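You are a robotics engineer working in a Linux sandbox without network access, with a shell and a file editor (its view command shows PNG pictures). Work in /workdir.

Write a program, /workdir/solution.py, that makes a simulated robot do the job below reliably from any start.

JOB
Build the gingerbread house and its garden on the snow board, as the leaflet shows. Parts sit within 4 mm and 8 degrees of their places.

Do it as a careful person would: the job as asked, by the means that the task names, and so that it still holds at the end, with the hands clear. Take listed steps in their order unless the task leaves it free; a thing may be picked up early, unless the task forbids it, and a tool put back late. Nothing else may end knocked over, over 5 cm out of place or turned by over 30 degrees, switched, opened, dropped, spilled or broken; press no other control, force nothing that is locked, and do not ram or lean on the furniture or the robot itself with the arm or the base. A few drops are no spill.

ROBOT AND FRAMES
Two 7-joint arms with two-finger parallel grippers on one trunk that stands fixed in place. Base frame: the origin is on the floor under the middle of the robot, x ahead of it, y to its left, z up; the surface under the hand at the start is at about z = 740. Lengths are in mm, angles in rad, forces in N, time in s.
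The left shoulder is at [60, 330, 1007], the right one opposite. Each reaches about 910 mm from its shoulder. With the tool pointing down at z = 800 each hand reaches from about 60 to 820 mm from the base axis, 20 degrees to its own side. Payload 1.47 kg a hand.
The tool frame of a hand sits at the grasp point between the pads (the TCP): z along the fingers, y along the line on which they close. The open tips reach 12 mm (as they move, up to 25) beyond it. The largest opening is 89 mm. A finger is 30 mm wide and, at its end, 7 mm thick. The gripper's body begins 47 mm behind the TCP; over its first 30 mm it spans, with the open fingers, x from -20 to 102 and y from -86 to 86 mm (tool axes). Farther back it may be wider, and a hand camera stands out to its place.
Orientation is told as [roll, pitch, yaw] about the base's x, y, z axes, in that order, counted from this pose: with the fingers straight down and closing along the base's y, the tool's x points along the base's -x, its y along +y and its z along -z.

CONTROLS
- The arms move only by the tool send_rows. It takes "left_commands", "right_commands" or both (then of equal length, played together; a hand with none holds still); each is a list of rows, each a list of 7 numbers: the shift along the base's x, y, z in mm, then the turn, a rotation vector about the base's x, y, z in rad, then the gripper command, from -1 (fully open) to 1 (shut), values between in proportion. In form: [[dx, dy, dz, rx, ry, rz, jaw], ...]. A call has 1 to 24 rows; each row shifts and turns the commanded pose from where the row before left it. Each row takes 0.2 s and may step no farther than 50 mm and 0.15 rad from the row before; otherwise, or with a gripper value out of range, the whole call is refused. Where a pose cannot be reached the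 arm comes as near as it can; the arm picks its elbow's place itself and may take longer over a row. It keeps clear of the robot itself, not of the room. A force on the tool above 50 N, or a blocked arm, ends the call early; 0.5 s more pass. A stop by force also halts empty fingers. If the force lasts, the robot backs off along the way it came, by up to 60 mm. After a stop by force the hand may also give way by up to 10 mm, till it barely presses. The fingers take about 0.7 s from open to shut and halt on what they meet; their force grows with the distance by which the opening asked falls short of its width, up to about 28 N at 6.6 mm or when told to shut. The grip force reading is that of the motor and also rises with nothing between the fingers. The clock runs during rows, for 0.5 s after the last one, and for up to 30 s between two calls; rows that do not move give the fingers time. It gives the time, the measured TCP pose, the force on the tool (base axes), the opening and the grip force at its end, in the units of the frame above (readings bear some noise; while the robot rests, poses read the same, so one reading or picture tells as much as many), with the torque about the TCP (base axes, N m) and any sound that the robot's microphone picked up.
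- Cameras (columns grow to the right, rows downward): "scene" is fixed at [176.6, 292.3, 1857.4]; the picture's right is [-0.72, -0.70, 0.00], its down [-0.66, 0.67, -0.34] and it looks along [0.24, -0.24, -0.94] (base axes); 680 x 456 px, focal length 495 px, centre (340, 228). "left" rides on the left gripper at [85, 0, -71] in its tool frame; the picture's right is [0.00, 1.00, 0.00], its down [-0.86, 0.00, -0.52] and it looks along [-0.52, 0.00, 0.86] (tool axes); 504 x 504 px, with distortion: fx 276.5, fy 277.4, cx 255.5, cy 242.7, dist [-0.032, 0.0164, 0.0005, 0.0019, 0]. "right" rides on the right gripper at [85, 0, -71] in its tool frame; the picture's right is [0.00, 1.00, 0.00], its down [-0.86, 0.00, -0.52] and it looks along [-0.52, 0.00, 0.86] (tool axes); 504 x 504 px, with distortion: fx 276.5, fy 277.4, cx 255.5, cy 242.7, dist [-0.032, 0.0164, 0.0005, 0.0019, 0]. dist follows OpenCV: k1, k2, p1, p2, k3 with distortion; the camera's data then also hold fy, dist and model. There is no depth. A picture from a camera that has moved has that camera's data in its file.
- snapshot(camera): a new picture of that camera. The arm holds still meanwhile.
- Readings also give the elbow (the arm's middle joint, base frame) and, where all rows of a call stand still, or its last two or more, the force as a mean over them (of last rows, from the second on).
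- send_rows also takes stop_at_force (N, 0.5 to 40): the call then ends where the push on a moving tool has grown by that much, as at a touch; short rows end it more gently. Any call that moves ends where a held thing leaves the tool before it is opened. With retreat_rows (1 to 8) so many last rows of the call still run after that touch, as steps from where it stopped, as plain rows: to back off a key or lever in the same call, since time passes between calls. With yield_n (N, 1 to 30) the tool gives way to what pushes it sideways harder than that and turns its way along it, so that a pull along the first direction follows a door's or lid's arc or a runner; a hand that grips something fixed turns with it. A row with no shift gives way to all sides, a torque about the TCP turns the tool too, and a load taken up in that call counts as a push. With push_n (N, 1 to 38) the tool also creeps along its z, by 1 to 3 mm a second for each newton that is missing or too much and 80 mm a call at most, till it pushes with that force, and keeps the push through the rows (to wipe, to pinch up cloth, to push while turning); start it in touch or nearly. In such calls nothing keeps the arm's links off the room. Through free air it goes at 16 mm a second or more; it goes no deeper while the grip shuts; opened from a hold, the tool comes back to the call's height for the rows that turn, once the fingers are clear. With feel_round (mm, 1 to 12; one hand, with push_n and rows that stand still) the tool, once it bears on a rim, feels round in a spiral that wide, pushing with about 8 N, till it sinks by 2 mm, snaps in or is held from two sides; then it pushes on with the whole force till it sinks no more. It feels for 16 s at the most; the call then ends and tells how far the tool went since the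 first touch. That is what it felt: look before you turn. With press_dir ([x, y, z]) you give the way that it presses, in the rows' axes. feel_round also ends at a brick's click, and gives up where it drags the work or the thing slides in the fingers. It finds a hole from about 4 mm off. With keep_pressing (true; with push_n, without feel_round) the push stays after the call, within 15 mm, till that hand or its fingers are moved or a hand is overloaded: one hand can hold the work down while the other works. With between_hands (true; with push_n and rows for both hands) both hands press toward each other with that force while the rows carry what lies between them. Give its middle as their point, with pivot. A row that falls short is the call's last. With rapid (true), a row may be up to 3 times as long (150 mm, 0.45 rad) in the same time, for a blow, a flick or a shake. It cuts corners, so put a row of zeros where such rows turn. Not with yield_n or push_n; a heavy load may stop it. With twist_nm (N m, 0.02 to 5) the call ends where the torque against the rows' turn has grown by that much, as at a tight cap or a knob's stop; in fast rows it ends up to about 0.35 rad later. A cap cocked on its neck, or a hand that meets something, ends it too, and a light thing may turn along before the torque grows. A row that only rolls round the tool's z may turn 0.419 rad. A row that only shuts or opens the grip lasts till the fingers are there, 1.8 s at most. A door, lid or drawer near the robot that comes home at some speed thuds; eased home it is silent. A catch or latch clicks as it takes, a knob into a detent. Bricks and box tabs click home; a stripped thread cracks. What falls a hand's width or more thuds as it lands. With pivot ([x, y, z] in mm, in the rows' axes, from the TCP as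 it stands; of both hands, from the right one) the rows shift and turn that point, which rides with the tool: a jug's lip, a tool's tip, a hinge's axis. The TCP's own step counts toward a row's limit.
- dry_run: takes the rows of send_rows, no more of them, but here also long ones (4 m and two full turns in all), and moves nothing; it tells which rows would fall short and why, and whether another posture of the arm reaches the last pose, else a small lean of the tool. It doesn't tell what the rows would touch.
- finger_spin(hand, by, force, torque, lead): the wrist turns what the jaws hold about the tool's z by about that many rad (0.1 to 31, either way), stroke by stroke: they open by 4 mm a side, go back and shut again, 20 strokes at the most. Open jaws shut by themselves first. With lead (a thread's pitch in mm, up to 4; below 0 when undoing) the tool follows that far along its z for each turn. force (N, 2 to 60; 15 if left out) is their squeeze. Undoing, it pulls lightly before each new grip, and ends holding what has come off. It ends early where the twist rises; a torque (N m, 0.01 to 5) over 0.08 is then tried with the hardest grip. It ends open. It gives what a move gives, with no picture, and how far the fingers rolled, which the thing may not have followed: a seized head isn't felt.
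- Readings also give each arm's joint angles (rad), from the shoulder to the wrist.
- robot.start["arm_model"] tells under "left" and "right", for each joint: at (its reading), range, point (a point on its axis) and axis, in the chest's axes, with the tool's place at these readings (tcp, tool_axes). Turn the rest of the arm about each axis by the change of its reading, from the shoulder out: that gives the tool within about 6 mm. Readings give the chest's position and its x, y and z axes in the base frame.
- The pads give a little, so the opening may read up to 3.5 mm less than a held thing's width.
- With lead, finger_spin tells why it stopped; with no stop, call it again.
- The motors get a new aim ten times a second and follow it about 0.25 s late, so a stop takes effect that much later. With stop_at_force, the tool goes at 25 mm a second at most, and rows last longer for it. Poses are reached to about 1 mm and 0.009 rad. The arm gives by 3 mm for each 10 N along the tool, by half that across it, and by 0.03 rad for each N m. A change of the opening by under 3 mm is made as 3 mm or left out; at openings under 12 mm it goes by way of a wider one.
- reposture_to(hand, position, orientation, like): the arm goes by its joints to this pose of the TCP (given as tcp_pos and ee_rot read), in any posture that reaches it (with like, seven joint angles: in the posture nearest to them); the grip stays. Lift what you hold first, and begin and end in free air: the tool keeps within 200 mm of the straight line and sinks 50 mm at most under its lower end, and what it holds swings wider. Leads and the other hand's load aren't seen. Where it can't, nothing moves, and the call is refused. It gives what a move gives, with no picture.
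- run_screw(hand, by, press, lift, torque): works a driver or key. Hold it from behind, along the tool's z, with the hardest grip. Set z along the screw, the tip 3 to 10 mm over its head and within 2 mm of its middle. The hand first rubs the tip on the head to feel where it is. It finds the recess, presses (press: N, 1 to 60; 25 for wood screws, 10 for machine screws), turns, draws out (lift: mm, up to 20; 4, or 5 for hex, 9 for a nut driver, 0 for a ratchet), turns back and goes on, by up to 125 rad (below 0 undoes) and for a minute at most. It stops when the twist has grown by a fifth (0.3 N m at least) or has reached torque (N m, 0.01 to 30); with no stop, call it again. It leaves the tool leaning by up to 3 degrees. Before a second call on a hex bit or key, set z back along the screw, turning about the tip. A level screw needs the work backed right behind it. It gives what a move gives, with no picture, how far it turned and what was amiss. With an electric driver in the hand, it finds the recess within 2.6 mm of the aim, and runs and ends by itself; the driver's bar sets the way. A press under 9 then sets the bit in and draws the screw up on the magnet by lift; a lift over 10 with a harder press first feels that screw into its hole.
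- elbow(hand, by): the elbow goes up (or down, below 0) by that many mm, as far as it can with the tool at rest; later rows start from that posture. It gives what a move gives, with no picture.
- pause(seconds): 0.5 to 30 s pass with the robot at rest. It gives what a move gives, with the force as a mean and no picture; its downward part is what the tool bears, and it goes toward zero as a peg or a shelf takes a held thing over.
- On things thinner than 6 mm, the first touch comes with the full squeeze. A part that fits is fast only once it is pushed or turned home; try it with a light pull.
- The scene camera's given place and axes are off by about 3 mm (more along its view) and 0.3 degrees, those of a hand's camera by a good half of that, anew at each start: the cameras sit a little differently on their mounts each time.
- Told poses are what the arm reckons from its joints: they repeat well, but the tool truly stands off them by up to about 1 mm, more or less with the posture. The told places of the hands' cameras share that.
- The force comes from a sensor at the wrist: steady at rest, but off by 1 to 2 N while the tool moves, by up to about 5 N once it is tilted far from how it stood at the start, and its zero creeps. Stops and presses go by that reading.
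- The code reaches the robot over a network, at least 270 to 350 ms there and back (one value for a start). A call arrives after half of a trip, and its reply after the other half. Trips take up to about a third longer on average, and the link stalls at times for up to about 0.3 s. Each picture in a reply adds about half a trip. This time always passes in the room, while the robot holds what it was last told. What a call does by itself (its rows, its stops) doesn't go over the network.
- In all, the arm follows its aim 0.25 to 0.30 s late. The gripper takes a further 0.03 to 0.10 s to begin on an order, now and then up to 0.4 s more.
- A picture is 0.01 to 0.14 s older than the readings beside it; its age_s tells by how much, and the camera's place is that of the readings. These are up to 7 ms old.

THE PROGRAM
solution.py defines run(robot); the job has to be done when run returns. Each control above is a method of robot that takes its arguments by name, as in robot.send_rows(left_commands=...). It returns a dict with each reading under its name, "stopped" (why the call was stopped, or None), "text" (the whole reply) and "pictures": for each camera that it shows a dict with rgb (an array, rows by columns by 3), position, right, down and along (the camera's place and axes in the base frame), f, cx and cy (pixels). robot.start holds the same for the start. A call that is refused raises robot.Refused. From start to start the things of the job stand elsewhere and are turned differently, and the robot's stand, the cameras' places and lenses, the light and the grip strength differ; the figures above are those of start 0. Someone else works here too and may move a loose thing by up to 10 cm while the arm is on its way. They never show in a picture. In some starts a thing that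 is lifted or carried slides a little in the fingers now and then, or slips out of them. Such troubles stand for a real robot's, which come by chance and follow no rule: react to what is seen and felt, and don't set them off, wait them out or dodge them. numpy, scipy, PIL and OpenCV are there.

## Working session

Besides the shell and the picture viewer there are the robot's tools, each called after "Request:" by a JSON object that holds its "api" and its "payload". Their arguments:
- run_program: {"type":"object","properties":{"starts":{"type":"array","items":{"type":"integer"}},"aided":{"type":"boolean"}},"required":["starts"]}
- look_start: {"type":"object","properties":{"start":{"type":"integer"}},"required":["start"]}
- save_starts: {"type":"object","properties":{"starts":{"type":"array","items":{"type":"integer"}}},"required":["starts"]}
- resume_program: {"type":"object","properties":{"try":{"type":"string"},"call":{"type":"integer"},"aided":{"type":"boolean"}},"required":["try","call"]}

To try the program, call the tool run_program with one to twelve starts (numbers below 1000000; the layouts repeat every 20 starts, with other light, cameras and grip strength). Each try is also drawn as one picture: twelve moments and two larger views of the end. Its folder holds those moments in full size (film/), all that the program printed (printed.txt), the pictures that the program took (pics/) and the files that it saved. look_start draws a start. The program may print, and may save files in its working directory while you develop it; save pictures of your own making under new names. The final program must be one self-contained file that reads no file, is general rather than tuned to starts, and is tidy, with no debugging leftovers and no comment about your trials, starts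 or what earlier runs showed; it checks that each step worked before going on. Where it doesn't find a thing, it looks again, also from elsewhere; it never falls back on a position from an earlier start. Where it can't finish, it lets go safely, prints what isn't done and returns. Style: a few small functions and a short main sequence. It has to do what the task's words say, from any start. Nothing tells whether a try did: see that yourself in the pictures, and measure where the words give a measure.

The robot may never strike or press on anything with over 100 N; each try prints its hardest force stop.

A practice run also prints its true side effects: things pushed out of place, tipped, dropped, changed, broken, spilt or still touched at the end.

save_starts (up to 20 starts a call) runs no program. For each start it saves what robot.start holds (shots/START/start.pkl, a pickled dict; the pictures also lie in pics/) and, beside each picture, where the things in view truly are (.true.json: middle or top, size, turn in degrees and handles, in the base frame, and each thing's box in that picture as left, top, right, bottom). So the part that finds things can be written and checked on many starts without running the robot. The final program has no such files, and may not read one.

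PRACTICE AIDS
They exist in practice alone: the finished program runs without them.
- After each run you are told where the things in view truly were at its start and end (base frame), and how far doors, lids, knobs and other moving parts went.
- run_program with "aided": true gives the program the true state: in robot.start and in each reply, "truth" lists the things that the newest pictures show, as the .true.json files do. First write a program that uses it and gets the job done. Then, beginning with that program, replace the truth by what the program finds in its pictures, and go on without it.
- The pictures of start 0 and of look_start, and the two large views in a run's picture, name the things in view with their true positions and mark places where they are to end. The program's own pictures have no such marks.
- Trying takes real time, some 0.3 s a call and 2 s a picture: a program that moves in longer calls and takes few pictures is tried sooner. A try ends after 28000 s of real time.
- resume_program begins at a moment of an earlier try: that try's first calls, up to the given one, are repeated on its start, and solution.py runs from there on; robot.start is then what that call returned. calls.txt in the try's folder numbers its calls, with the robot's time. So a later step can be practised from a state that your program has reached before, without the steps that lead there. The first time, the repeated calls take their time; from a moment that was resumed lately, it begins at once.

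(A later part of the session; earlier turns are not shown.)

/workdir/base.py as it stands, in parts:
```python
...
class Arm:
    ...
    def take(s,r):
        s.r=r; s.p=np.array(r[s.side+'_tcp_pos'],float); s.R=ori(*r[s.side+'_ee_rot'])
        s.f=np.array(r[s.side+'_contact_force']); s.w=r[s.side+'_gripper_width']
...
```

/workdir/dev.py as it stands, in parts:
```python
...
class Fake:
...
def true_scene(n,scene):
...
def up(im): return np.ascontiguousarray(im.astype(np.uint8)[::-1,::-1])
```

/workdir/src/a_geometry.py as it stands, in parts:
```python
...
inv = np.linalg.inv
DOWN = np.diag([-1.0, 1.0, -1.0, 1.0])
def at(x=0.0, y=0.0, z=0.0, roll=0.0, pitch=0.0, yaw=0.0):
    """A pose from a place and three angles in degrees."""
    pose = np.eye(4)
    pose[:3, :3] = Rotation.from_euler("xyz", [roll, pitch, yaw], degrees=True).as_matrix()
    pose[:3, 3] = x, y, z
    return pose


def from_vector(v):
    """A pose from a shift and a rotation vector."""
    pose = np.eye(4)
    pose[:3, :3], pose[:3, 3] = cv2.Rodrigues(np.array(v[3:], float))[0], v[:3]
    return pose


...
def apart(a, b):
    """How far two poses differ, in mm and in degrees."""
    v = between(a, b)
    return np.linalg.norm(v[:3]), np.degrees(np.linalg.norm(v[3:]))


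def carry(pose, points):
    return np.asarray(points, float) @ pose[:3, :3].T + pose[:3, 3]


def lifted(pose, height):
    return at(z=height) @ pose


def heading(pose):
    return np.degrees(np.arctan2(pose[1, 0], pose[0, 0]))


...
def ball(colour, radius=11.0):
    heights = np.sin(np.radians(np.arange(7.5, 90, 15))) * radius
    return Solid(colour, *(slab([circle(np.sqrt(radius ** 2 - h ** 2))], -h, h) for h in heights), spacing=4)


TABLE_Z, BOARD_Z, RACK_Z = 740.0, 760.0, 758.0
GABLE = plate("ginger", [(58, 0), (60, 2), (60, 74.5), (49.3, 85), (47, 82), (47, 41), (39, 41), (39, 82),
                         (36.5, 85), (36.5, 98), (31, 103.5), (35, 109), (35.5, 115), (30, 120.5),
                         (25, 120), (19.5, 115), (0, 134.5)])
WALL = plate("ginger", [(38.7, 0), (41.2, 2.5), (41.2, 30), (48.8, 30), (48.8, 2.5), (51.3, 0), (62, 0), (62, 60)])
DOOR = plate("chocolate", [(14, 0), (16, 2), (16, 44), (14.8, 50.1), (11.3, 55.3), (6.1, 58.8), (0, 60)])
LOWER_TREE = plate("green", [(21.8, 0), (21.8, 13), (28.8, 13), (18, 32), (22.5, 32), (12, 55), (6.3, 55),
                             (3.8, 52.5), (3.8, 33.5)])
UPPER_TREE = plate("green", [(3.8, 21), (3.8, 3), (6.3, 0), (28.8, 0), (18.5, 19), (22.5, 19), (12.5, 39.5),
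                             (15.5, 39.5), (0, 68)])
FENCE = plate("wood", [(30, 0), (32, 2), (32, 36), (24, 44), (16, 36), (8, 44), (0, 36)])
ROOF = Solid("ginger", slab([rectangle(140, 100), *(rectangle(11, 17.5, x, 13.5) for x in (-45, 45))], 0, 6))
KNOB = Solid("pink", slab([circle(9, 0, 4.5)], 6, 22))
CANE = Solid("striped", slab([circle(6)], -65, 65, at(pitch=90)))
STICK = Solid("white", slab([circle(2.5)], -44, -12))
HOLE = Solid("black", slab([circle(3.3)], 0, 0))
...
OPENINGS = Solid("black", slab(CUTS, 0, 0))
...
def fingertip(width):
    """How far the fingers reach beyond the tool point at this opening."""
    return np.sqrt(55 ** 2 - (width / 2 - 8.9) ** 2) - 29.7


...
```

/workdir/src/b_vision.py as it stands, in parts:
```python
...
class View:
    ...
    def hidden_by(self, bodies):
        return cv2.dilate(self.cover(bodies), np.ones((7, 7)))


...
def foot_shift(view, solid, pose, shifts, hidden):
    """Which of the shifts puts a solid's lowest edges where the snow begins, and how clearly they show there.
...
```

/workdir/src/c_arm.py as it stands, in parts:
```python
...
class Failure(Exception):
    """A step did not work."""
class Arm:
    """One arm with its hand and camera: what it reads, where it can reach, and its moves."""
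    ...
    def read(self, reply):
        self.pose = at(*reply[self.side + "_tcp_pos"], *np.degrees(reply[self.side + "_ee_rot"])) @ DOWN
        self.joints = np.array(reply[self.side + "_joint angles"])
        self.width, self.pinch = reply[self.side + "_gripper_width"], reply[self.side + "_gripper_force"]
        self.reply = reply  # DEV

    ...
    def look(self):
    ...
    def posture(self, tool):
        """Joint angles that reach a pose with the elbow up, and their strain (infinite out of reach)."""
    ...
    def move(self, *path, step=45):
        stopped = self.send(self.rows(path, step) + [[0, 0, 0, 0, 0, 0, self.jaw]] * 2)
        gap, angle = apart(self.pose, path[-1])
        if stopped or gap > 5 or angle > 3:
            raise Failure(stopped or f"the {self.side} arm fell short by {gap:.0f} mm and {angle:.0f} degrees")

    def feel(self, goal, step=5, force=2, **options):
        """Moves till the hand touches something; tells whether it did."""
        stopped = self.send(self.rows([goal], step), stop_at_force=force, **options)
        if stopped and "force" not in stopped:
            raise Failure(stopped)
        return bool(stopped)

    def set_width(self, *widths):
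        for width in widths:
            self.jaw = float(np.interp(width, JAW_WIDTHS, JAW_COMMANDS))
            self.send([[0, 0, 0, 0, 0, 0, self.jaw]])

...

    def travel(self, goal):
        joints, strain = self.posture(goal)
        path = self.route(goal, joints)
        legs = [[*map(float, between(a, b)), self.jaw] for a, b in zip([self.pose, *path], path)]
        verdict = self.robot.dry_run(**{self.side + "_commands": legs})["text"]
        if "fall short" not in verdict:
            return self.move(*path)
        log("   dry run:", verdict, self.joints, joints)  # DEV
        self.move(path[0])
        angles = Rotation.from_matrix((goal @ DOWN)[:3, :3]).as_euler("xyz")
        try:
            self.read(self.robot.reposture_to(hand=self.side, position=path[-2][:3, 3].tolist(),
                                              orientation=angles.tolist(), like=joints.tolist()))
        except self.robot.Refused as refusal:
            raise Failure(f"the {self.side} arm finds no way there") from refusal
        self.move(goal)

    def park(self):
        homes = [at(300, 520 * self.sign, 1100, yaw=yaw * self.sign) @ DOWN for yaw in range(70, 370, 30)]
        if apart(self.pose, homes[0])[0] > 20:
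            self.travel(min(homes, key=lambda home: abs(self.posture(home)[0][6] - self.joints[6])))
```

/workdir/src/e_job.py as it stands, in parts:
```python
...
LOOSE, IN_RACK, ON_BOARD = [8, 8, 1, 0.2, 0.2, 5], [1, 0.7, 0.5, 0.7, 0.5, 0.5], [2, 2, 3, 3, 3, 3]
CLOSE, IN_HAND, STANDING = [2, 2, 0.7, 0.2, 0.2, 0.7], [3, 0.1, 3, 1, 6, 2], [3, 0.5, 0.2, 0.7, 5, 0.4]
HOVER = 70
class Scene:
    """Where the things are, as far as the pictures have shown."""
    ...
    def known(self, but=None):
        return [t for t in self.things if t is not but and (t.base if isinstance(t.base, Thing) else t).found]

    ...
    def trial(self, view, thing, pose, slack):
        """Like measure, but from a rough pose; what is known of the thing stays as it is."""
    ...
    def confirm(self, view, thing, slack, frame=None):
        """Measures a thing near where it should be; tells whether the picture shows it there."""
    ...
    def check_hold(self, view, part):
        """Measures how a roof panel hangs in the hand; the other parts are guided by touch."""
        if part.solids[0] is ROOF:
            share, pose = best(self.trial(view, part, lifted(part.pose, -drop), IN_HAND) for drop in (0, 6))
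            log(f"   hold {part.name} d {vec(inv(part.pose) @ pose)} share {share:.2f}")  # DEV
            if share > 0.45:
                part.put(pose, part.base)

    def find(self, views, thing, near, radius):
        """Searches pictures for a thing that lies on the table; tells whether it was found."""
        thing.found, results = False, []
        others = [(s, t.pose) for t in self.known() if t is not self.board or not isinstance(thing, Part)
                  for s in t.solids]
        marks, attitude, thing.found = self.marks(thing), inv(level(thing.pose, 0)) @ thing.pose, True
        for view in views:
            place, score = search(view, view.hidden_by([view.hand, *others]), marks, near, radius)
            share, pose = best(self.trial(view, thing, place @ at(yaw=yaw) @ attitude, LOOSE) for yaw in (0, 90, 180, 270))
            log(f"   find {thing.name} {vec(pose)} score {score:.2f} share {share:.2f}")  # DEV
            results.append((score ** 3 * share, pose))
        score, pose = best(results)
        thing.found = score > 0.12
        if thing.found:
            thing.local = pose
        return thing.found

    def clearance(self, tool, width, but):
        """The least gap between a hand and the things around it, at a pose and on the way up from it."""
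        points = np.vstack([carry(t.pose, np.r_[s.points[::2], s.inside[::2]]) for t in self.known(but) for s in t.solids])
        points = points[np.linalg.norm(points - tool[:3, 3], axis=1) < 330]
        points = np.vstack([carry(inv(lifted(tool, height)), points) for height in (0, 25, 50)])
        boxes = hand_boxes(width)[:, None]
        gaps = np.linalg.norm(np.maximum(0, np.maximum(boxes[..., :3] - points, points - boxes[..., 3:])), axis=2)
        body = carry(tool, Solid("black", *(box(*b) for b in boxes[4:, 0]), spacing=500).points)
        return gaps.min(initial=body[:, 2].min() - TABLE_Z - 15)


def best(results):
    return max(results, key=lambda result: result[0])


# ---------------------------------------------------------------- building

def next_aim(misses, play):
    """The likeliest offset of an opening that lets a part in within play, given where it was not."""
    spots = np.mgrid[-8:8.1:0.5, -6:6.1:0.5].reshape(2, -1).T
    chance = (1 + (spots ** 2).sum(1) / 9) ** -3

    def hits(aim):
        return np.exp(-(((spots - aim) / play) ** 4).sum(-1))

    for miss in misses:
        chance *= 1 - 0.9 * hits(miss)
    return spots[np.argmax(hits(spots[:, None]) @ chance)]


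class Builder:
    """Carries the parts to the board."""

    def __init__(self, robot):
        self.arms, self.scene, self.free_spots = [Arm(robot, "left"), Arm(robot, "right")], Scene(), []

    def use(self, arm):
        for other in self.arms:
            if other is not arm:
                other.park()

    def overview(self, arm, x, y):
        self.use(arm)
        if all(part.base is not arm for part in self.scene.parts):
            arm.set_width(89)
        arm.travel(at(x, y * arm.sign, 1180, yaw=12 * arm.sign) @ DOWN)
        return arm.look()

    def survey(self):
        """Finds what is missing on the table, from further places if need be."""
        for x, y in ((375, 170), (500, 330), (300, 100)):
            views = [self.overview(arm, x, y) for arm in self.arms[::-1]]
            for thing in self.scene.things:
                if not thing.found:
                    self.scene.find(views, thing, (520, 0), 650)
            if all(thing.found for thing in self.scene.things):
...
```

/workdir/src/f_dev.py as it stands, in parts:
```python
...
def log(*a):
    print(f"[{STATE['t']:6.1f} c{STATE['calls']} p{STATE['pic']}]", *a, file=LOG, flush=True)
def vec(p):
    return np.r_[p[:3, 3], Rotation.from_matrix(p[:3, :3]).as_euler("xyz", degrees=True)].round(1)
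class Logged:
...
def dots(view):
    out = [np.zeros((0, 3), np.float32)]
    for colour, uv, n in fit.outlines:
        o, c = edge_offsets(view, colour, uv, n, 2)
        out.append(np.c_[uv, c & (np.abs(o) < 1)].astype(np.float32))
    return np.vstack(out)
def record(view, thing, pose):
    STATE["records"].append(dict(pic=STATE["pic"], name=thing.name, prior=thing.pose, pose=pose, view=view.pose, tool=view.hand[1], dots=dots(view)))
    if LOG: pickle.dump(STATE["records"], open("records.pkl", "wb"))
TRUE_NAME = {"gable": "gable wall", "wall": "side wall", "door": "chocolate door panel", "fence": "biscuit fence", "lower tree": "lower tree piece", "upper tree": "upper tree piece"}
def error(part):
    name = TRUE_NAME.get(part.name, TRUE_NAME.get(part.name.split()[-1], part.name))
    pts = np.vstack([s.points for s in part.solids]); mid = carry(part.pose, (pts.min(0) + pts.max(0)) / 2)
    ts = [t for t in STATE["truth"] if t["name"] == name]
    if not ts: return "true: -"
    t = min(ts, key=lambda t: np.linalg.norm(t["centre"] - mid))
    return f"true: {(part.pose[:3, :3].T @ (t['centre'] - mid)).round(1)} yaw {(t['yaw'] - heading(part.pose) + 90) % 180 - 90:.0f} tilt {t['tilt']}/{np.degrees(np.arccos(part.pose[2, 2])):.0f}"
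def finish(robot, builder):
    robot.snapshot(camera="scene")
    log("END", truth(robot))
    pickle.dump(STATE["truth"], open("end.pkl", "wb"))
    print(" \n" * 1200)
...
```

View /workdir/tmp/a.png

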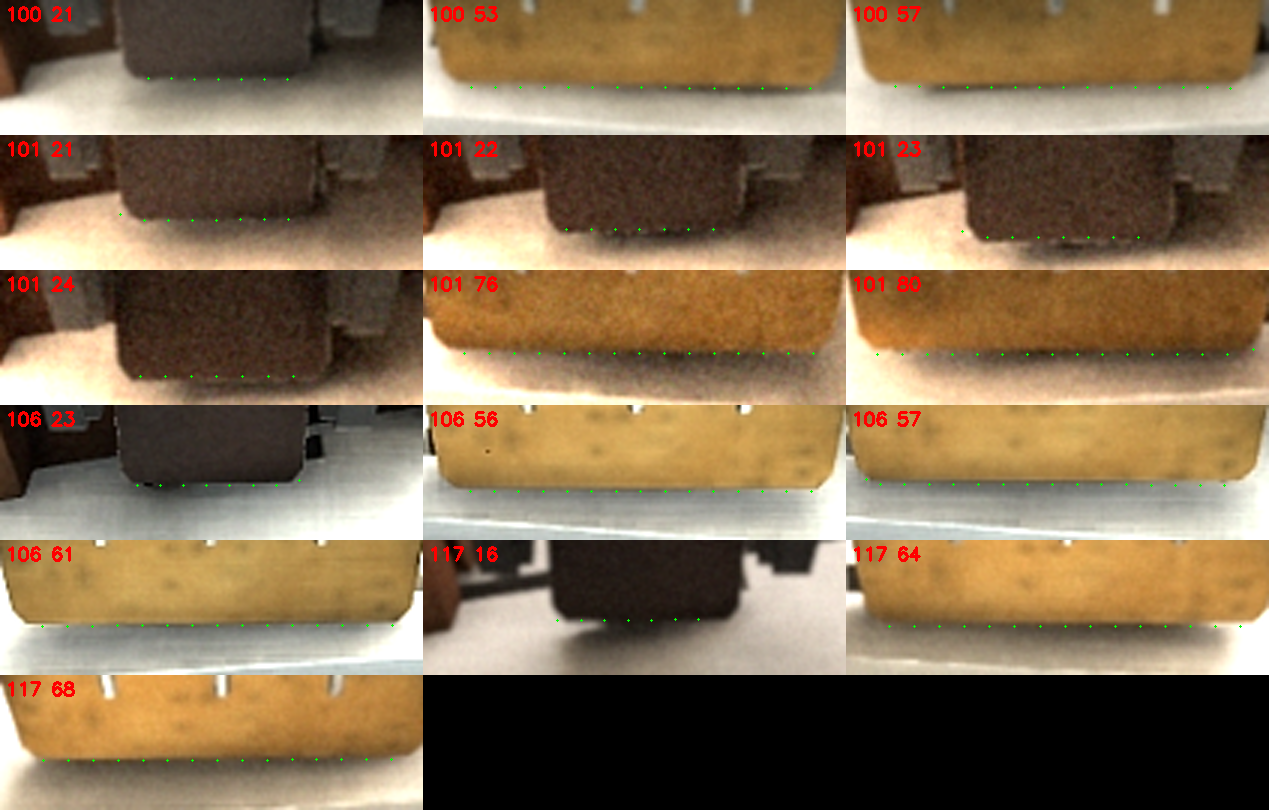

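```bash
cd /workdir && cat > src/d_things.py <<'E'


# ---------------------------------------------------------------- the things of the job

class Thing:
    """A thing with its pose relative to its base: the board, a rack, an arm, or None for the table.

    signs holds, by colour, further points of it that help to tell it from other things.
    """

    def __init__(self, name, solids, local, base=None, **signs):
        self.name, self.solids, self.local, self.base, self.signs = name, solids, local, base, signs
        self.found = base is not None
        self.points = np.vstack([solid.points for solid in solids])

    @property
    def pose(self):
        return self.local if self.base is None else self.base.pose @ self.local

    @property
    def middle(self):
        return carry(self.pose, self.solids[0].middle)

    def put(self, pose, base):
        self.base, self.local = base, pose if base is None else inv(base.pose) @ pose


class Part(Thing):
    """A thing to be built in.

    It may stand at any of goals on the board.  Unless that is in a slot or hole of the board, it
    goes in against its own z, by depth, if it is within play.  lying is its pose on the table.
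    There low_grips take it so that it can be built in, and turning_grips so that it can be laid anew.
    """

    def __init__(self, name, solids, local, base, goals, lying, grips, low_grips=None, turning_grips=None,
                 depth=0, play=(2.5, 2.5), **signs):
        super().__init__(name, solids, local, base, **signs)
        self.goals, self.lying, self.depth, self.play, self.grip = goals, lying, depth, play, None
        self.grips, self.low_grips, self.turning_grips = grips, low_grips or grips, turning_grips or grips

    def lose(self):
        self.base, self.local, self.found = None, self.lying, False


class Grip:
    """A way to hold a part: the opening, the force, the fingertips' pose in its frame, and how much less it is liked."""

    def __init__(self, width, force, tips, drawback=0.0):
        self.width, self.force, self.drawback = width, force, drawback
        self.tool = tips @ DOWN @ at(z=-fingertip(width))
        self.opening = max(28, width + 14)


class Seat:
    """A part's goal on a base, and the way into it.  Offsets count from the rim, where the part's tip enters.

    A plate goes into a slot with one corner ahead, a little inside of the slot's end on that side.
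    """

    def __init__(self, part, base, goal):
        points = carry(goal, part.points)
        bottom = points[:, 2].min()
        self.base, self.goal, self.in_hole = base, goal, base is not None and bottom < -5
        self.depth, self.play, self.side, self.lean, end = part.depth, part.play, 0, at(), goal
        if self.in_hole:
            foot = points[points[:, 2] < bottom + 3]
            (x, y, _), half = (foot.min(0) + foot.max(0)) / 2, np.ptp(foot[:, 0]) / 2
            self.depth, self.side = -bottom, 0 if half < 5 else 1 if x > -1 else -1
            self.play = (20, 0.6) if self.side else (0.8, 0.8)
            self.lean = at(x=-3.5 * self.side, pitch=self.side * np.degrees(3 / half))
            end = at(x + self.side * half, y, bottom)
        self.tip, self.rim = inv(goal) @ end, end @ at(z=self.depth)

    def world(self, pose):
        return pose if self.base is None else self.base.pose @ pose

    def pose(self, x=0.0, y=0.0, z=0.0):
        return self.world(self.rim @ at(x, y, z) @ self.lean @ inv(self.tip))

    def offset(self, pose):
        return (inv(self.world(self.rim)) @ pose @ self.tip)[:3, 3] - self.lean[:3, 3]

    def shifted(self, pose, *shift):
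        rim = self.world(self.rim)
        return rim @ at(*shift) @ inv(rim) @ pose


def face_grips(height):
    return [Grip(6, 18, at(z=height, pitch=lean, yaw=yaw), abs(lean) / 100) for yaw in (0, 180) for lean in (0, -20, 20)]


def edge_grips(width, force, out, leans):
    return [Grip(width, force, at(0, side * out * np.sign(lean), 17.5 + 15.7 * np.sin(np.radians(abs(lean))),
                                  pitch=lean, yaw=90 * side), 0.3 * rank)
            for side in (-1, 1) for rank, lean in enumerate(leans)]


def corner_grips(width, force, spot, inset, yaws, leans):
    """Grips on a lying part, at a spot of it that lies inset from the pads' lowest corner."""
    return [Grip(width, force, spot @ at(pitch=lean, yaw=yaw) @ at(x=(inset - 15.7) * np.sign(lean), z=-inset),
                 abs(lean - leans[0]) / 50 + abs(np.sin(np.radians(yaw)))) for yaw in yaws for lean in leans]


def both_ways(pose):
    return [pose, pose @ at(yaw=180)]


def parts_in_order(wall_rack, garden_rack):
    """The parts as the leaflet lists them; the board's x points right and its y to the back."""
    def racked(name, solid, rack, x, y, goal, grips, width, spot, depth=0):
        force, spot = min(16, grips[0].force), spot @ at(pitch=-90, yaw=-90)
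        return Part(name, [solid], at(x, y, -11), rack, both_ways(goal), at(z=TABLE_Z + 3, roll=90), grips,
                    corner_grips(width, force, spot, 2.1, [0], (52, 44)),
                    corner_grips(width, force, spot, 2.1, (0, 180), (35, -35)), depth)

    def roof(side):
        goal = at(0, 23, 122.5, yaw=90 * side) @ at(roll=45) @ at(y=-47.5)
        grips = [Grip(18, 6.5, at(0, 4.5, 8.5, yaw=yaw), yaw % 180 / 60) for yaw in (0, 90, 180, 270)]
        return Part("roof panel", [ROOF, KNOB], at(z=TABLE_Z), None, [goal], at(z=TABLE_Z), grips,
                    depth=12, play=(1.2, 2.5), pink=KNOB.inside)

    def lollipop(colour, x):
        lying, hold = at(z=TABLE_Z + 11, pitch=78), (22, 10, at(pitch=-78), 6.6)
        return Part(colour + " lollipop", [ball(colour), STICK], lying, None,
                    [at(x, -80, 32, yaw=yaw) for yaw in range(0, 360, 15)], lying, corner_grips(*hold, [0], (52, 42, 30, 16)),
                    turning_grips=corner_grips(*hold, (0, 25, -25, 180, 155, 205), (0, 20, -20)), white=STICK.inside)

    return [
        *(racked("gable", GABLE, wall_rack, 0, y, at(0, row, -12), face_grips(98), 73, at(z=92))
          for y, row in ((57, 68), (19, -22))),
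        *(racked("side wall", WALL, wall_rack, 0, y, at(x, 23, 0, yaw=90), face_grips(34), 60, at(z=30, pitch=90), 73)
          for y, x in ((-19, 43), (-57, -43))),
        racked("door", DOOR, garden_rack, -55, -20, at(0, -35, -12), edge_grips(32, 20, 8.5, (-25, -32, 40)), 32, at(z=35)),
        roof(-1), roof(1),
        Part("candy stick", [CANE], at(z=758), None, both_ways(at(0, 23, 131, yaw=90)), at(z=TABLE_Z + 6),
             [Grip(12, 11, at(z=-3.5, yaw=yaw)) for yaw in (0, 180)], rosy=CANE.inside),
        *(racked("lower tree", LOWER_TREE, garden_rack, 50, y, at(x, -22, -12), face_grips(26), 45, at(z=32))
          for x, y in ((-113, -60), (113, -20))),
        *(racked("upper tree", UPPER_TREE, garden_rack, 50, y, at(x, -22, 1, yaw=90), face_grips(46), 31, at(z=39.5), 42)
          for x, y in ((-113, 20), (113, 60))),
        *(racked("fence", FENCE, garden_rack, -55, y, at(x, -82, -12), edge_grips(64, 13, 0, (0, -15, 35)), 64, at(z=31))
          for x, y in ((-85, 20), (85, 60))),
        lollipop("red", -27), lollipop("yellow", 27)]
E
python3 - <<'E'
def sub(f,a,b):
    s=open(f).read(); assert s.count(a)==1,(f,a,s.count(a)); open(f,'w').write(s.replace(a,b))
f='/workdir/src/c_arm.py'
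sub(f,'''    def travel(self, goal):
        joints, strain = self.posture(goal)
''','''    def travel(self, goal):
        if np.hypot(*(goal - self.pose)[:2, 3]) < 30 and apart(self.pose, goal)[1] < 20:
            return self.move(goal)
        joints, strain = self.posture(goal)
''')
f='/workdir/src/e_job.py'
s=open(f).read()
a=s.index('# ---------------------------------------------------------------- building')
head=s[:a]
head=head.replace('''CLOSE, IN_HAND, STANDING = [2, 2, 0.7, 0.2, 0.2, 0.7], [3, 0.1, 3, 1, 6, 2], [3, 0.5, 0.2, 0.7, 5, 0.4]''','''CLOSE, IN_HAND = [2, 2, 0.7, 0.2, 0.2, 0.7], [3, 0.1, 3, 1, 6, 2]''')
head=head.replace('''best(self.trial(view, part, lifted(part.pose, -drop), IN_HAND) for drop in (0, 6))''','''best(self.trial(view, part, part.pose @ at(z=-drop), IN_HAND) for drop in (0, 5, 10))''')
head=head.replace('''    def find(self, views''','''    def check_foot(self, view, part, seat):
        """Measures where the foot of a part that can swing in the fingers stands; tells whether it shows."""
        rim, hidden = seat.world(seat.rim), view.hidden_by([(OPENINGS, self.board.pose)])
        shifts = np.mgrid[-10:10:0.2, -10:10:0.2, 0:1].reshape(3, -1).T
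        shifts = shifts[np.abs(shifts[:, 0]) < 0.1] if seat.side else shifts
        shift, clarity = foot_shift(view, part.solids[-1], part.pose, shifts @ rim[:3, :3].T, hidden)
        log(f"   foot {(rim[:3, :3].T @ shift).round(1)} {clarity:.2f}")  # DEV
        uv = foot_shift.uv  # DEV
        if not seat.side:
            shift = shift - foot_shift(view, HOLE, rim, shifts[np.abs(shifts).max(1) < 2.5], 0 * hidden)[0]
            log(f"   less hole {(rim[:3, :3].T @ shift).round(1)}")  # DEV
            uv = np.r_[uv, foot_shift.uv]  # DEV
        record(view, part, part.pose, uv)  # DEV
        if clarity > 0.2:
            foot = (part.pose @ seat.tip)[:3, 3]
            lever = (part.pose @ part.grip.tool @ at(z=fingertip(part.grip.width)))[2, 3] - foot[2] + 18
            turn = from_vector(np.r_[foot + shift, np.cross(shift, [0, 0, 1 / lever])])
            part.put(turn @ at(*-foot) @ part.pose, part.base)
        return clarity > 0.2

    def find(self, views''')
head=head.replace('''    def clearance(self''','''    def free_spots(self, part):
        """A few places on the table, near to a part, with room to lay it down."""
        taken = np.vstack([carry(t.pose, s.points) for t in self.known(but=part) for s in t.solids])[:, :2]
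        spots = np.mgrid[290:651:40, -440:441:40].reshape(2, -1).T
        room = np.array([np.hypot(*(taken - spot).T).min() for spot in spots]) - np.ptp(part.points, axis=0).max() / 2
        room[[self.ground(spot) > 0 for spot in spots]] = 0
        merit, chosen = np.minimum(room, 60) - np.hypot(*(spots - part.middle[:2]).T) / 30, []
        for _ in range(3):
            chosen.append(spots[merit.argmax()])
            merit[np.hypot(*(spots - chosen[-1]).T) < 110] = -np.inf
        return chosen

    def ground(self, spot):
        """How far above the table the board or a rack is at this spot."""
        for thing in self.things[:3]:
            if (np.abs(carry(inv(thing.pose), [*spot, 0])) < thing.points.max(0))[:2].all():
                return thing.pose[2, 3] - TABLE_Z
        return 0.0

    def clearance(self''')
tail='''# ---------------------------------------------------------------- building

def next_aim(misses, play):
    """The likeliest offset of an opening that lets a part in within play, given where it was not."""
    spots = np.mgrid[-8:8.1:0.25, -8:8.1:0.25].transpose(1, 2, 0)
    chance = (1 + ((spots / (2 + 1.5 * np.array(play))) ** 2).sum(2)) ** -3

    def hits(aim):
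        return np.exp(-(((spots - aim) / play) ** 4).sum(2))

    for miss in misses:
        chance *= 1 - 0.85 * hits(miss)
    return spots.reshape(-1, 2)[cv2.filter2D(chance, -1, hits(0), borderType=cv2.BORDER_CONSTANT).argmax()]


class Builder:
    """Carries the parts to the board."""

    def __init__(self, robot):
        self.arms, self.scene = [Arm(robot, "left"), Arm(robot, "right")], Scene()

    def use(self, arm):
        for other in self.arms:
            if other is not arm:
                other.park()

    def overview(self, arm, x, y):
        self.use(arm)
        if all(part.base is not arm for part in self.scene.parts):
            arm.set_width(89)
        arm.travel(at(x, y * arm.sign, 1180, yaw=12 * arm.sign) @ DOWN)
        return arm.look()

    def survey(self):
        """Finds what is missing on the table, from further places if need be."""
        for x, y in ((375, 170), (500, 330), (300, 100)):
            views = [self.overview(arm, x, y) for arm in self.arms[::-1]]
            for thing in self.scene.things:
                if not thing.found:
                    self.scene.find(views, thing, (520, 0), 650)
            if all(thing.found for thing in self.scene.things):
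                break

    def cost(self, arm, part, grip, *poses):
        """How awkward it is to have a part in this grip at these poses, and to come there from above."""
        tools = [pose @ grip.tool for pose in poses]
        strain = arm.posture(tools[0])[1] + arm.posture(lifted(tools[-1], HOVER))[1]
        gap = min(self.scene.clearance(tool, grip.width + 8, part) for tool in tools) if strain < np.inf else 0
        return strain + np.exp(-gap / 3) if gap > 1 else np.inf

    def plan(self, part, source, grips, seats):
        """The cost, arm, grip and seat that suit both ends of a part's way best."""
        options = [(np.inf, None, None, None)]
        for arm in self.arms:
            for grip in grips:
                taking = self.cost(arm, part, grip, source) + grip.drawback
                if taking < min(option[0] for option in options):
                    options += [(taking + self.cost(arm, part, grip, seat.world(seat.goal), seat.pose()), arm, grip, seat)
                                for seat in seats]
        return min(options, key=lambda option: option[0])

    def locate(self, arm, thing):
        """Measures a loose thing from where the hand is, searching for it if need be; gives the view if it stayed."""
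        expected, view = thing.pose, arm.look()
        if self.scene.confirm(view, thing, LOOSE) or self.scene.find([view], thing, thing.middle[:2], 130):
            return view if max(apart(expected, thing.pose)) < 15 else None
        self.survey()
        if not thing.found:
            raise Failure(f"the {thing.name} is not to be seen")

    def approach(self, part, grips, seats):
        """Brings a hand over a part, till the part is seen where the hand expects it."""
        for _ in range(4):
            cost, arm, grip, seat = self.plan(part, part.pose, grips, seats)
            if arm is None:
                raise Failure("no grip reaches both its place and its goal")
            log(f"  plan {part.name}: {arm.side} cost {cost:.2f} grip {grips.index(grip)} goal {vec(seat.goal)}")  # DEV
            self.use(arm)
            arm.set_width(grip.opening)
            arm.travel(lifted(part.pose @ grip.tool, HOVER))
            view = self.locate(arm, part.base or part)
            if view:
                if part.base:
                    self.scene.confirm(view, part, IN_RACK)
                return arm, grip, seat
        raise Failure("it does not stay in place")

    def pick(self, arm, part, grip):
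        tool = part.pose @ grip.tool
        arm.feel(lifted(tool, 45), step=10, force=5)
        if arm.feel(lifted(tool, 3), force=3):
            raise Failure("the fingers met something on the way down")
        arm.move(tool)
        if not arm.grip(grip.width, grip.force):
            raise Failure("the fingers missed it")
        if part.solids[0] is CANE:
            self.scene.things.append(Thing("candy stick's rest", [CANE], part.pose))
            self.scene.things[-1].found = True
        part.base, part.local, part.grip = arm, inv(grip.tool), grip
        arm.move(lifted(arm.pose, 16), step=4)

    def press(self, arm, part, pose, **options):
        """Moves a held part toward a pose, till it bears with a force that its grip can take."""
        options = {"step": part.grip.force / 9, "force": 1 + part.grip.force / 4.5} | options
        arm.feel(pose @ inv(part.local), **options)
        if not arm.holds:
            raise Failure("it slipped out of the fingers")

    def touch(self, arm, part, seat, aim, depth):
        """Lowers a part gently till it stands, and gives its offset.  A stop above the rim is tried again."""
        for _ in range(3):
            before = seat.offset(part.pose)[2]
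            self.press(arm, part, seat.pose(*aim, -depth), step=0.45, force=1.5, yield_n=1.2)
            offset = seat.offset(part.pose)
            log(f"   touch {aim} at {offset.round(1)} F {arm.force()}")  # DEV
            if offset[2] < 1 or before - offset[2] < 0.7:
                break
        return offset

    def back_off(self, arm, part, seat, height):
        arm.move(seat.shifted(arm.pose, 0, 0, height - seat.offset(part.pose)[2]), step=5)

    def hover(self, arm, part, seat):
        """Carries a part over its seat; tells whether the seat's base is seen there."""
        arm.travel(lifted(seat.pose() @ inv(part.local), HOVER))
        view = self.locate(arm, seat.base)
        log(f"   hand {part.name} pinch {arm.pinch} width {arm.width}", error(part))  # DEV
        if view:
            self.scene.check_hold(view, part)
            arm.move(lifted(seat.pose() @ inv(part.local), 35))
        return bool(view)

    def gauge(self, arm, part, seat):
        """Sets a part down beside its hole, to learn where its foot is; tells whether the base has stayed."""
        across = (inv(seat.world(seat.rim)) @ arm.pose)[:2, 1]
        aim = (0, -8) if seat.side else across * -np.copysign(11, across[1])
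        self.press(arm, part, seat.pose(*aim, 12), step=4, force=2)
        height, view = self.touch(arm, part, seat, aim, 8)[2], arm.look()
        stayed = self.scene.confirm(view, seat.base, CLOSE)
        log(f"   gauge {seat.offset(part.pose).round(1)}", error(part))  # DEV
        part.put(lifted(part.pose, -seat.offset(part.pose)[2]), arm)
        seen = part.grip.width < 10 or self.scene.check_foot(view, part, seat)
        if stayed and (height < -6 or not (seen or seat.side)):
            raise Failure("it hangs askew in the fingers")
        return stayed

    def find_hole(self, arm, part, seat):
        """Dips a part's tip where the hole is likeliest, till it sinks in."""
        misses = []
        for _ in range(10):
            aim = next_aim(misses, seat.play)
            arm.move(lifted(arm.pose, 3.5), seat.pose(*aim, 2.5) @ inv(part.local), step=4)
            x, y, z = self.touch(arm, part, seat, aim, 5)
            if z < -2.5:
                return True
            part.put(lifted(part.pose, -np.clip(z, -0.4, 0.4)), arm)
            misses.append((x, y))
        return False

    def right_up(self, arm, part, seat):
        """Slides a plate's corner to the end of the slot, and turns the plate upright about it."""
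        self.press(arm, part, seat.shifted(part.pose, 7.5 * seat.side, 0, 0.4), step=0.6, force=2.5)
        log(f"   slide {seat.offset(part.pose).round(1)} F {arm.force()}")  # DEV
        edge = at(*carry(part.pose @ seat.tip, [0, 0, 4]), yaw=heading(seat.base.pose))
        self.press(arm, part, edge @ at(z=-4) @ inv(seat.tip), step=1.2, yield_n=1.2)
        log(f"   upright {vec(inv(seat.world(seat.goal)) @ part.pose)} F {arm.force()}")  # DEV

    def push_home(self, arm, part, seat):
        """Pushes a part down, giving way to what guides it; tells whether it came to its goal."""
        short = seat.offset(part.pose)[2] + seat.depth
        for _ in range(3):
            self.press(arm, part, seat.shifted(part.pose, 0, 0, -short - 5), yield_n=1.2)
            before, short = short, seat.offset(part.pose)[2] + seat.depth
            log(f"   push {vec(inv(seat.world(seat.goal)) @ part.pose)} F {arm.force()}")  # DEV
            if short < 1.5 or before - short < 1:
                break
        return short < max(4, 0.3 * seat.depth)

    def slot_in(self, arm, part, seat):
        if not (self.gauge(arm, part, seat) and self.find_hole(arm, part, seat)):
            return False
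        if seat.side:
            self.right_up(arm, part, seat)
        return self.push_home(arm, part, seat)

    def lower_in(self, arm, part, seat):
        """Lowers a part onto those that guide it, and tries beside that where it stands on a rim."""
        self.press(arm, part, seat.pose(0, 0, 12), step=3, force=2)
        view, misses = arm.look(), []
        if not self.scene.confirm(view, seat.base, CLOSE):
            return False
        self.scene.check_hold(view, part)
        for _ in range(8):
            aim, height = next_aim(misses, seat.play), seat.offset(part.pose)[2]
            self.press(arm, part, seat.pose(*aim, height), step=0.6, force=2)
            if height > 0:
                self.touch(arm, part, seat, aim, 1)
            log(f"   aim {aim} at {seat.offset(part.pose).round(1)}", error(part))  # DEV
            if self.push_home(arm, part, seat):
                return True
            misses.append(aim)
            self.back_off(arm, part, seat, seat.offset(part.pose)[2] + 3)
        return False

    def release(self, arm, part, base):
        part.put(part.pose, base)
        arm.set_width(arm.width + 9)
        arm.move(arm.pose @ at(z=-30) if part.solids[0] is ROOF else lifted(arm.pose, 30), step=10)
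        arm.move(lifted(arm.pose, 40))

    def set_down(self, arm, part, seat):
        """Lays a held part on the table, or fits it into its seat."""
        if seat.base is None:
            arm.travel(lifted(seat.goal @ inv(part.local), 40))
            self.press(arm, part, lifted(seat.goal, 12), step=4, force=2)
            self.press(arm, part, lifted(seat.goal, -3), step=0.8, force=2)
            return self.release(arm, part, None)
        for _ in range(4):
            if self.hover(arm, part, seat):
                if (self.slot_in if seat.in_hole else self.lower_in)(arm, part, seat):
                    return self.release(arm, part, seat.base)
                self.back_off(arm, part, seat, 14)
        raise Failure("it does not go in")

    def table_seats(self, part):
        return [Seat(part, None, at(*spot, yaw=yaw) @ part.lying)
                for spot in self.scene.free_spots(part) for yaw in range(0, 360, 45)]

    def put_back(self, arm, part, source):
        """Frees the hand of a part: into its rack, or else onto a free place of the table."""
        if source.base is None:
            source = min(self.table_seats(part), key=lambda seat: self.cost(arm, part, part.grip, seat.goal))
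        self.set_down(arm, part, source)

    def transfer(self, part, grips, seats):
        """Takes a part to one of the seats."""
        arm, grip, seat = self.approach(part, grips, seats)
        source = Seat(part, part.base, part.local)
        try:
            self.pick(arm, part, grip)
            self.set_down(arm, part, seat)
        except Failure as trouble:
            log("   FAIL transfer", trouble, arm.pinch, arm.width)  # DEV
            grip.drawback += 0.5
            if part.base is arm and arm.holds:
                arm.move(lifted(arm.pose, 15), step=5)
                self.put_back(arm, part, source)
            raise
        return arm, seat

    def turn_round(self, part, seats):
        """Lays a part anew at a free place, so that a leaning hand can take it."""
        places = self.table_seats(part)
        costs = [self.plan(part, place.goal, part.low_grips[:2], seats[::1 + len(seats) // 12])[0] for place in places]
        self.transfer(part, part.turning_grips, [place for place, cost in zip(places, costs) if cost < min(costs) + 1])

    def check(self, arm, part, seat):
        """Looks whether a part has stayed at its goal."""
        view, part.local = arm.look(), seat.goal
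        self.scene.confirm(view, seat.base, LOOSE)
        self.scene.confirm(view, part, ON_BOARD)

    def build(self, part):
        seats = [Seat(part, self.scene.board, goal) for goal in part.goals]
        if not (part.base or part).found:
            self.survey()
        if not (part.base or part).found:
            raise Failure("it is not to be seen")
        if part.base is None and self.plan(part, part.pose, part.low_grips, seats)[0] > 4:
            self.turn_round(part, seats)
        arm, seat = self.transfer(part, part.grips if part.base else part.low_grips, seats)
        self.check(arm, part, seat)

    def let_go(self):
        """Sets down what a hand still holds, right where it is, and takes the hands up."""
        for arm in self.arms:
            with suppress(Failure):
                for part in self.scene.parts:
                    if part.base is arm:
                        part.lose()
                        if arm.holds:
                            arm.feel(lifted(arm.pose, TABLE_Z - arm.pose[2, 3]), step=3)
            with suppress(Failure):
                if arm.pose[2, 3] < 1000:
                    arm.set_width(arm.width + 9)
                    arm.feel(lifted(arm.pose, 70), force=10)


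def run(robot):
    robot = Logged(robot)  # DEV
    builder = Builder(robot)
    builder.survey()
    roofs = [p for p in builder.scene.parts if p.solids[0] is ROOF]
    if (roofs[0].middle[1] > roofs[1].middle[1]) != (builder.scene.board.pose[1, 0] < 0):
        roofs[0].goals, roofs[1].goals = roofs[1].goals, roofs[0].goals
    for part in builder.scene.parts:
        if builder.scene.parts.index(part) not in ONLY: continue  # DEV
        for _ in range(3):
            log(f"== {part.name}")  # DEV
            try:
                builder.build(part)
                break
            except Failure as trouble:
                print(f"The {part.name} is not built in: {trouble}")
                log("   FAIL", trouble, error(part))  # DEV
                builder.let_go()
    for arm in builder.arms:
        arm.park()
    finish(robot, builder)  # DEV
'''
open(f,'w').write(head+tail)
f='/workdir/src/f_dev.py'
sub(f,'''def record(view, thing, pose):
''','''ONLY = range(16)
def record(view, thing, pose, uv=None):
''')
sub(f,'dots=dots(view))','dots=dots(view) if uv is None else np.c_[uv, np.ones(len(uv))], foot=uv is not None)')
sub(f,'"wall": "side wall", ','')
E
cat > t4.py <<'E'
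from dev import *
for n in map(int,sys.argv[1:]) if len(sys.argv)>1 else range(20):
    B=Builder(Fake(n)); t=time.time()
    try: true_scene(n,B.scene)
    except Exception as e: print(n,'layout incomplete',repr(e)); continue
    roofs=[p for p in B.scene.parts if p.solids[0] is ROOF]
    if (roofs[0].middle[1] > roofs[1].middle[1]) != (B.scene.board.pose[1, 0] < 0): roofs[0].goals, roofs[1].goals = roofs[1].goals, roofs[0].goals
    out=[]; board=B.scene.board.pose
    for p in B.scene.parts:
        seats=[Seat(p,B.scene.board,g) for g in p.goals]
        c,arm,grip,goal=B.plan(p,p.pose,p.grips,seats)
        if arm: out.append(f'{arm.side[0].upper()}{p.grips.index(grip)}:{c:.1f}')
        else: out.append('FAIL-'+p.name); goal=seats[0]
        if STICK in p.solids and c>4:
            t1=time.time(); places = B.table_seats(p)
            costs = [B.plan(p, place.goal, p.low_grips[:2], seats[::1 + len(seats) // 12])[0] for place in places]
            goals = [place for place, cost in zip(places, costs) if cost < min(costs) + 1]
            c2,a2,g2,s2=B.plan(p,p.pose,p.turning_grips,goals)
            out.append(f'(turn {min(costs):.1f} n{len(goals)} {c2:.1f} {s2 and s2.goal[:2,3]} {time.time()-t1:.0f}s)')
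        p.put(board@goal.goal,B.scene.board)
    print(n,vec(B.scene.board.pose)[[0,1,5]],' '.join(out),round(time.time()-t),flush=True)
E
python3 make.py; (python3 t4.py 0 1 2 3 4 5 6 7 8 9 > tmp/p1.txt 2>&1 &  python3 t4.py 10 11 12 13 14 15 16 17 18 19 > tmp/p2.txt 2>&1; wait); cat tmp/p1.txt tmp/p2.txt
```

```text
1210 lines
0 [415.  99. -92.] L0:0.2 L0:0.1 L0:0.3 L0:0.3 L3:1.2 L2:0.6 L0:0.5 L1:0.3 L5:0.7 R0:0.3 L1:0.9 R0:0.5 R1:1.1 R1:0.8 FAIL-red lollipop (turn 0.7 n12 0.1 [610. 240.] 14s) R0:1.2 30
1 [426. -66. -84.] L3:0.2 L3:0.2 L3:0.4 L3:0.4 R0:1.5 L0:0.7 R2:0.4 R1:0.3 R3:0.3 R3:0.2 R3:0.5 R3:0.4 R1:0.8 R1:1.2 R1:1.4 FAIL-yellow lollipop (turn 0.9 n13 0.6 [610. -40.] 20s) 31
2 [407.  52. -92.] L0:0.2 L0:0.1 L0:0.4 L0:0.4 R0:1.2 L0:1.4 R2:0.7 L0:0.3 R0:0.5 R0:0.3 R0:0.6 R0:0.4 R1:0.9 R1:0.8 L1:1.5 FAIL-yellow lollipop (turn 0.9 n12 0.1 [650. 200.] 17s) 38
3 [506. -10. -83.] L0:0.2 L0:0.1 L0:0.3 L0:0.3 R0:1.4 L0:0.4 R2:0.3 L0:0.3 R3:0.2 R3:0.2 R3:0.5 R3:0.4 R1:0.7 R1:0.9 L0:1.4 R0:0.8 17
4 [467.  92. -84.] L0:0.2 L0:0.1 L0:0.3 L0:0.3 L3:1.0 R2:0.5 L0:0.4 L0:0.3 L5:0.7 R0:0.2 R0:0.8 R0:0.4 R1:0.9 R1:0.8 L0:1.2 L2:1.7 27
5 [483.  38. -90.] L3:0.2 L3:0.1 L3:0.3 L3:0.3 R0:1.2 L0:0.6 R2:0.6 L1:0.3 R3:0.3 R3:0.2 R3:0.5 R3:0.4 R1:0.8 R1:0.8 L2:2.0 R0:1.0 25
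6 [510. -63.  82.] L3:0.2 L3:0.1 L3:0.3 L3:0.4 R0:0.8 R2:0.4 L0:0.4 L1:0.4 R3:0.1 R3:0.2 R3:0.3 R3:0.4 R1:0.4 R1:0.7 R0:1.3 R0:0.4 12
7 [431.   6. -89.] L3:0.2 L3:0.1 L3:0.4 L3:0.3 R0:1.3 R2:1.0 L0:0.7 L1:0.3 R0:0.4 R0:0.3 R0:0.5 R0:0.4 R1:0.8 R1:0.9 R0:1.6 R1:1.3 23
8 [449. 100.  98.] L0:0.2 L0:0.1 L0:0.3 L0:0.3 L3:0.7 L0:0.6 R2:0.5 L1:0.3 R3:0.2 L5:0.9 R3:0.4 R3:0.9 R1:0.5 L4:0.8 R1:1.2 R0:1.4 15
9 [525.  -2. -73.] L3:0.2 L3:0.1 L3:0.3 L3:0.3 R2:1.7 R2:0.3 L0:0.4 L1:0.3 R3:0.2 R3:0.1 R3:0.4 R3:0.3 R1:0.8 R2:2.0 FAIL-red lollipop (turn 1.1 n17 0.1 [ 450. -320.] 23s) FAIL-yellow lollipop (turn 0.8 n20 0.5 [ 450. -280.] 28s) 59
10 [453.   2. -84.] L3:0.2 L3:0.1 L3:0.3 L3:0.3 R0:1.3 R2:0.5 L2:0.8 L0:0.3 R0:0.3 R0:0.2 R0:0.5 R0:0.4 R1:0.8 R1:0.9 L2:3.6 L2:2.5 15
11 [377.  68. 179.] L0:0.2 L0:0.1 L0:0.4 L0:0.3 L3:1.4 L2:0.3 L2:0.7 L0:0.6 R0:0.3 R0:0.5 R0:0.5 R0:0.6 L4:1.1 R1:1.3 L2:1.4 R1:1.9 18
12 [424.  61. -93.] L0:0.2 L0:0.1 L0:0.3 L0:0.3 R0:1.2 R2:1.0 L0:0.7 L0:0.3 R0:0.6 R0:0.3 R0:0.6 R0:0.4 R1:0.9 R1:0.8 R1:2.2 L0:1.7 22
13 [471.   8. -88.] L3:0.2 L3:0.1 L3:0.3 L3:0.3 R0:1.3 R2:0.6 L0:0.6 L0:0.3 R3:0.3 R3:0.2 R3:0.5 R3:0.4 R1:0.8 R1:0.8 L0:1.2 R2:1.9 21
14 [516.  88. -87.] L0:0.1 L0:0.1 L0:0.3 L0:0.3 L3:1.1 R2:0.4 L0:0.3 L1:0.3 L5:0.7 R0:0.2 R0:0.8 R0:0.4 R1:0.9 R1:0.7 FAIL-red lollipop (turn 0.8 n18 0.0 [ 650. -400.] 21s) L2:2.2 32
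15 [479.  57. -93.] L3:0.2 L3:0.1 L3:0.3 L3:0.3 R0:1.2 L2:0.6 R2:0.6 L1:0.3 R0:0.5 R0:0.2 R0:0.6 R0:0.4 R1:0.8 R1:0.8 FAIL-red lollipop (turn 0.9 n19 0.5 [290.  80.] 29s) R0:1.4 48
16 [385.  15. -94.] L3:0.2 L3:0.2 L3:0.4 L3:0.3 R0:1.2 L0:0.7 R2:0.7 L1:0.4 R3:0.3 R3:0.3 R3:0.5 R3:0.4 R1:0.8 R1:0.9 R0:1.4 L0:2.7 15
17 [464.  63.  95.] L3:0.3 L0:0.1 L0:0.3 L0:0.3 L3:0.9 R0:0.7 L0:0.4 L1:0.3 R3:0.1 R3:0.6 R3:0.4 R3:0.6 R1:0.5 L2:1.8 FAIL-red lollipop (turn 0.6 n3 inf None 21s) L1:0.9 30
18 [555.  96. -99.] L0:0.1 L0:0.1 L0:0.3 L0:0.2 R3:1.2 R2:0.4 L0:0.2 L1:0.3 L5:0.6 R0:0.2 R2:1.6 R0:0.4 R1:1.2 R4:1.0 FAIL-red lollipop (turn 0.8 n18 0.5 [ 650. -400.] 23s) FAIL-yellow lollipop (turn 0.7 n17 0.9 [ 650. -400.] 26s) 56
19 [396.  40. -80.] L0:0.2 L0:0.1 L0:0.4 L0:0.3 L3:1.2 L0:1.1 R2:0.9 L0:0.3 R0:0.4 R0:0.3 R0:0.6 R0:0.4 R1:0.9 R1:0.9 R0:2.3 R1:1.2 24
```

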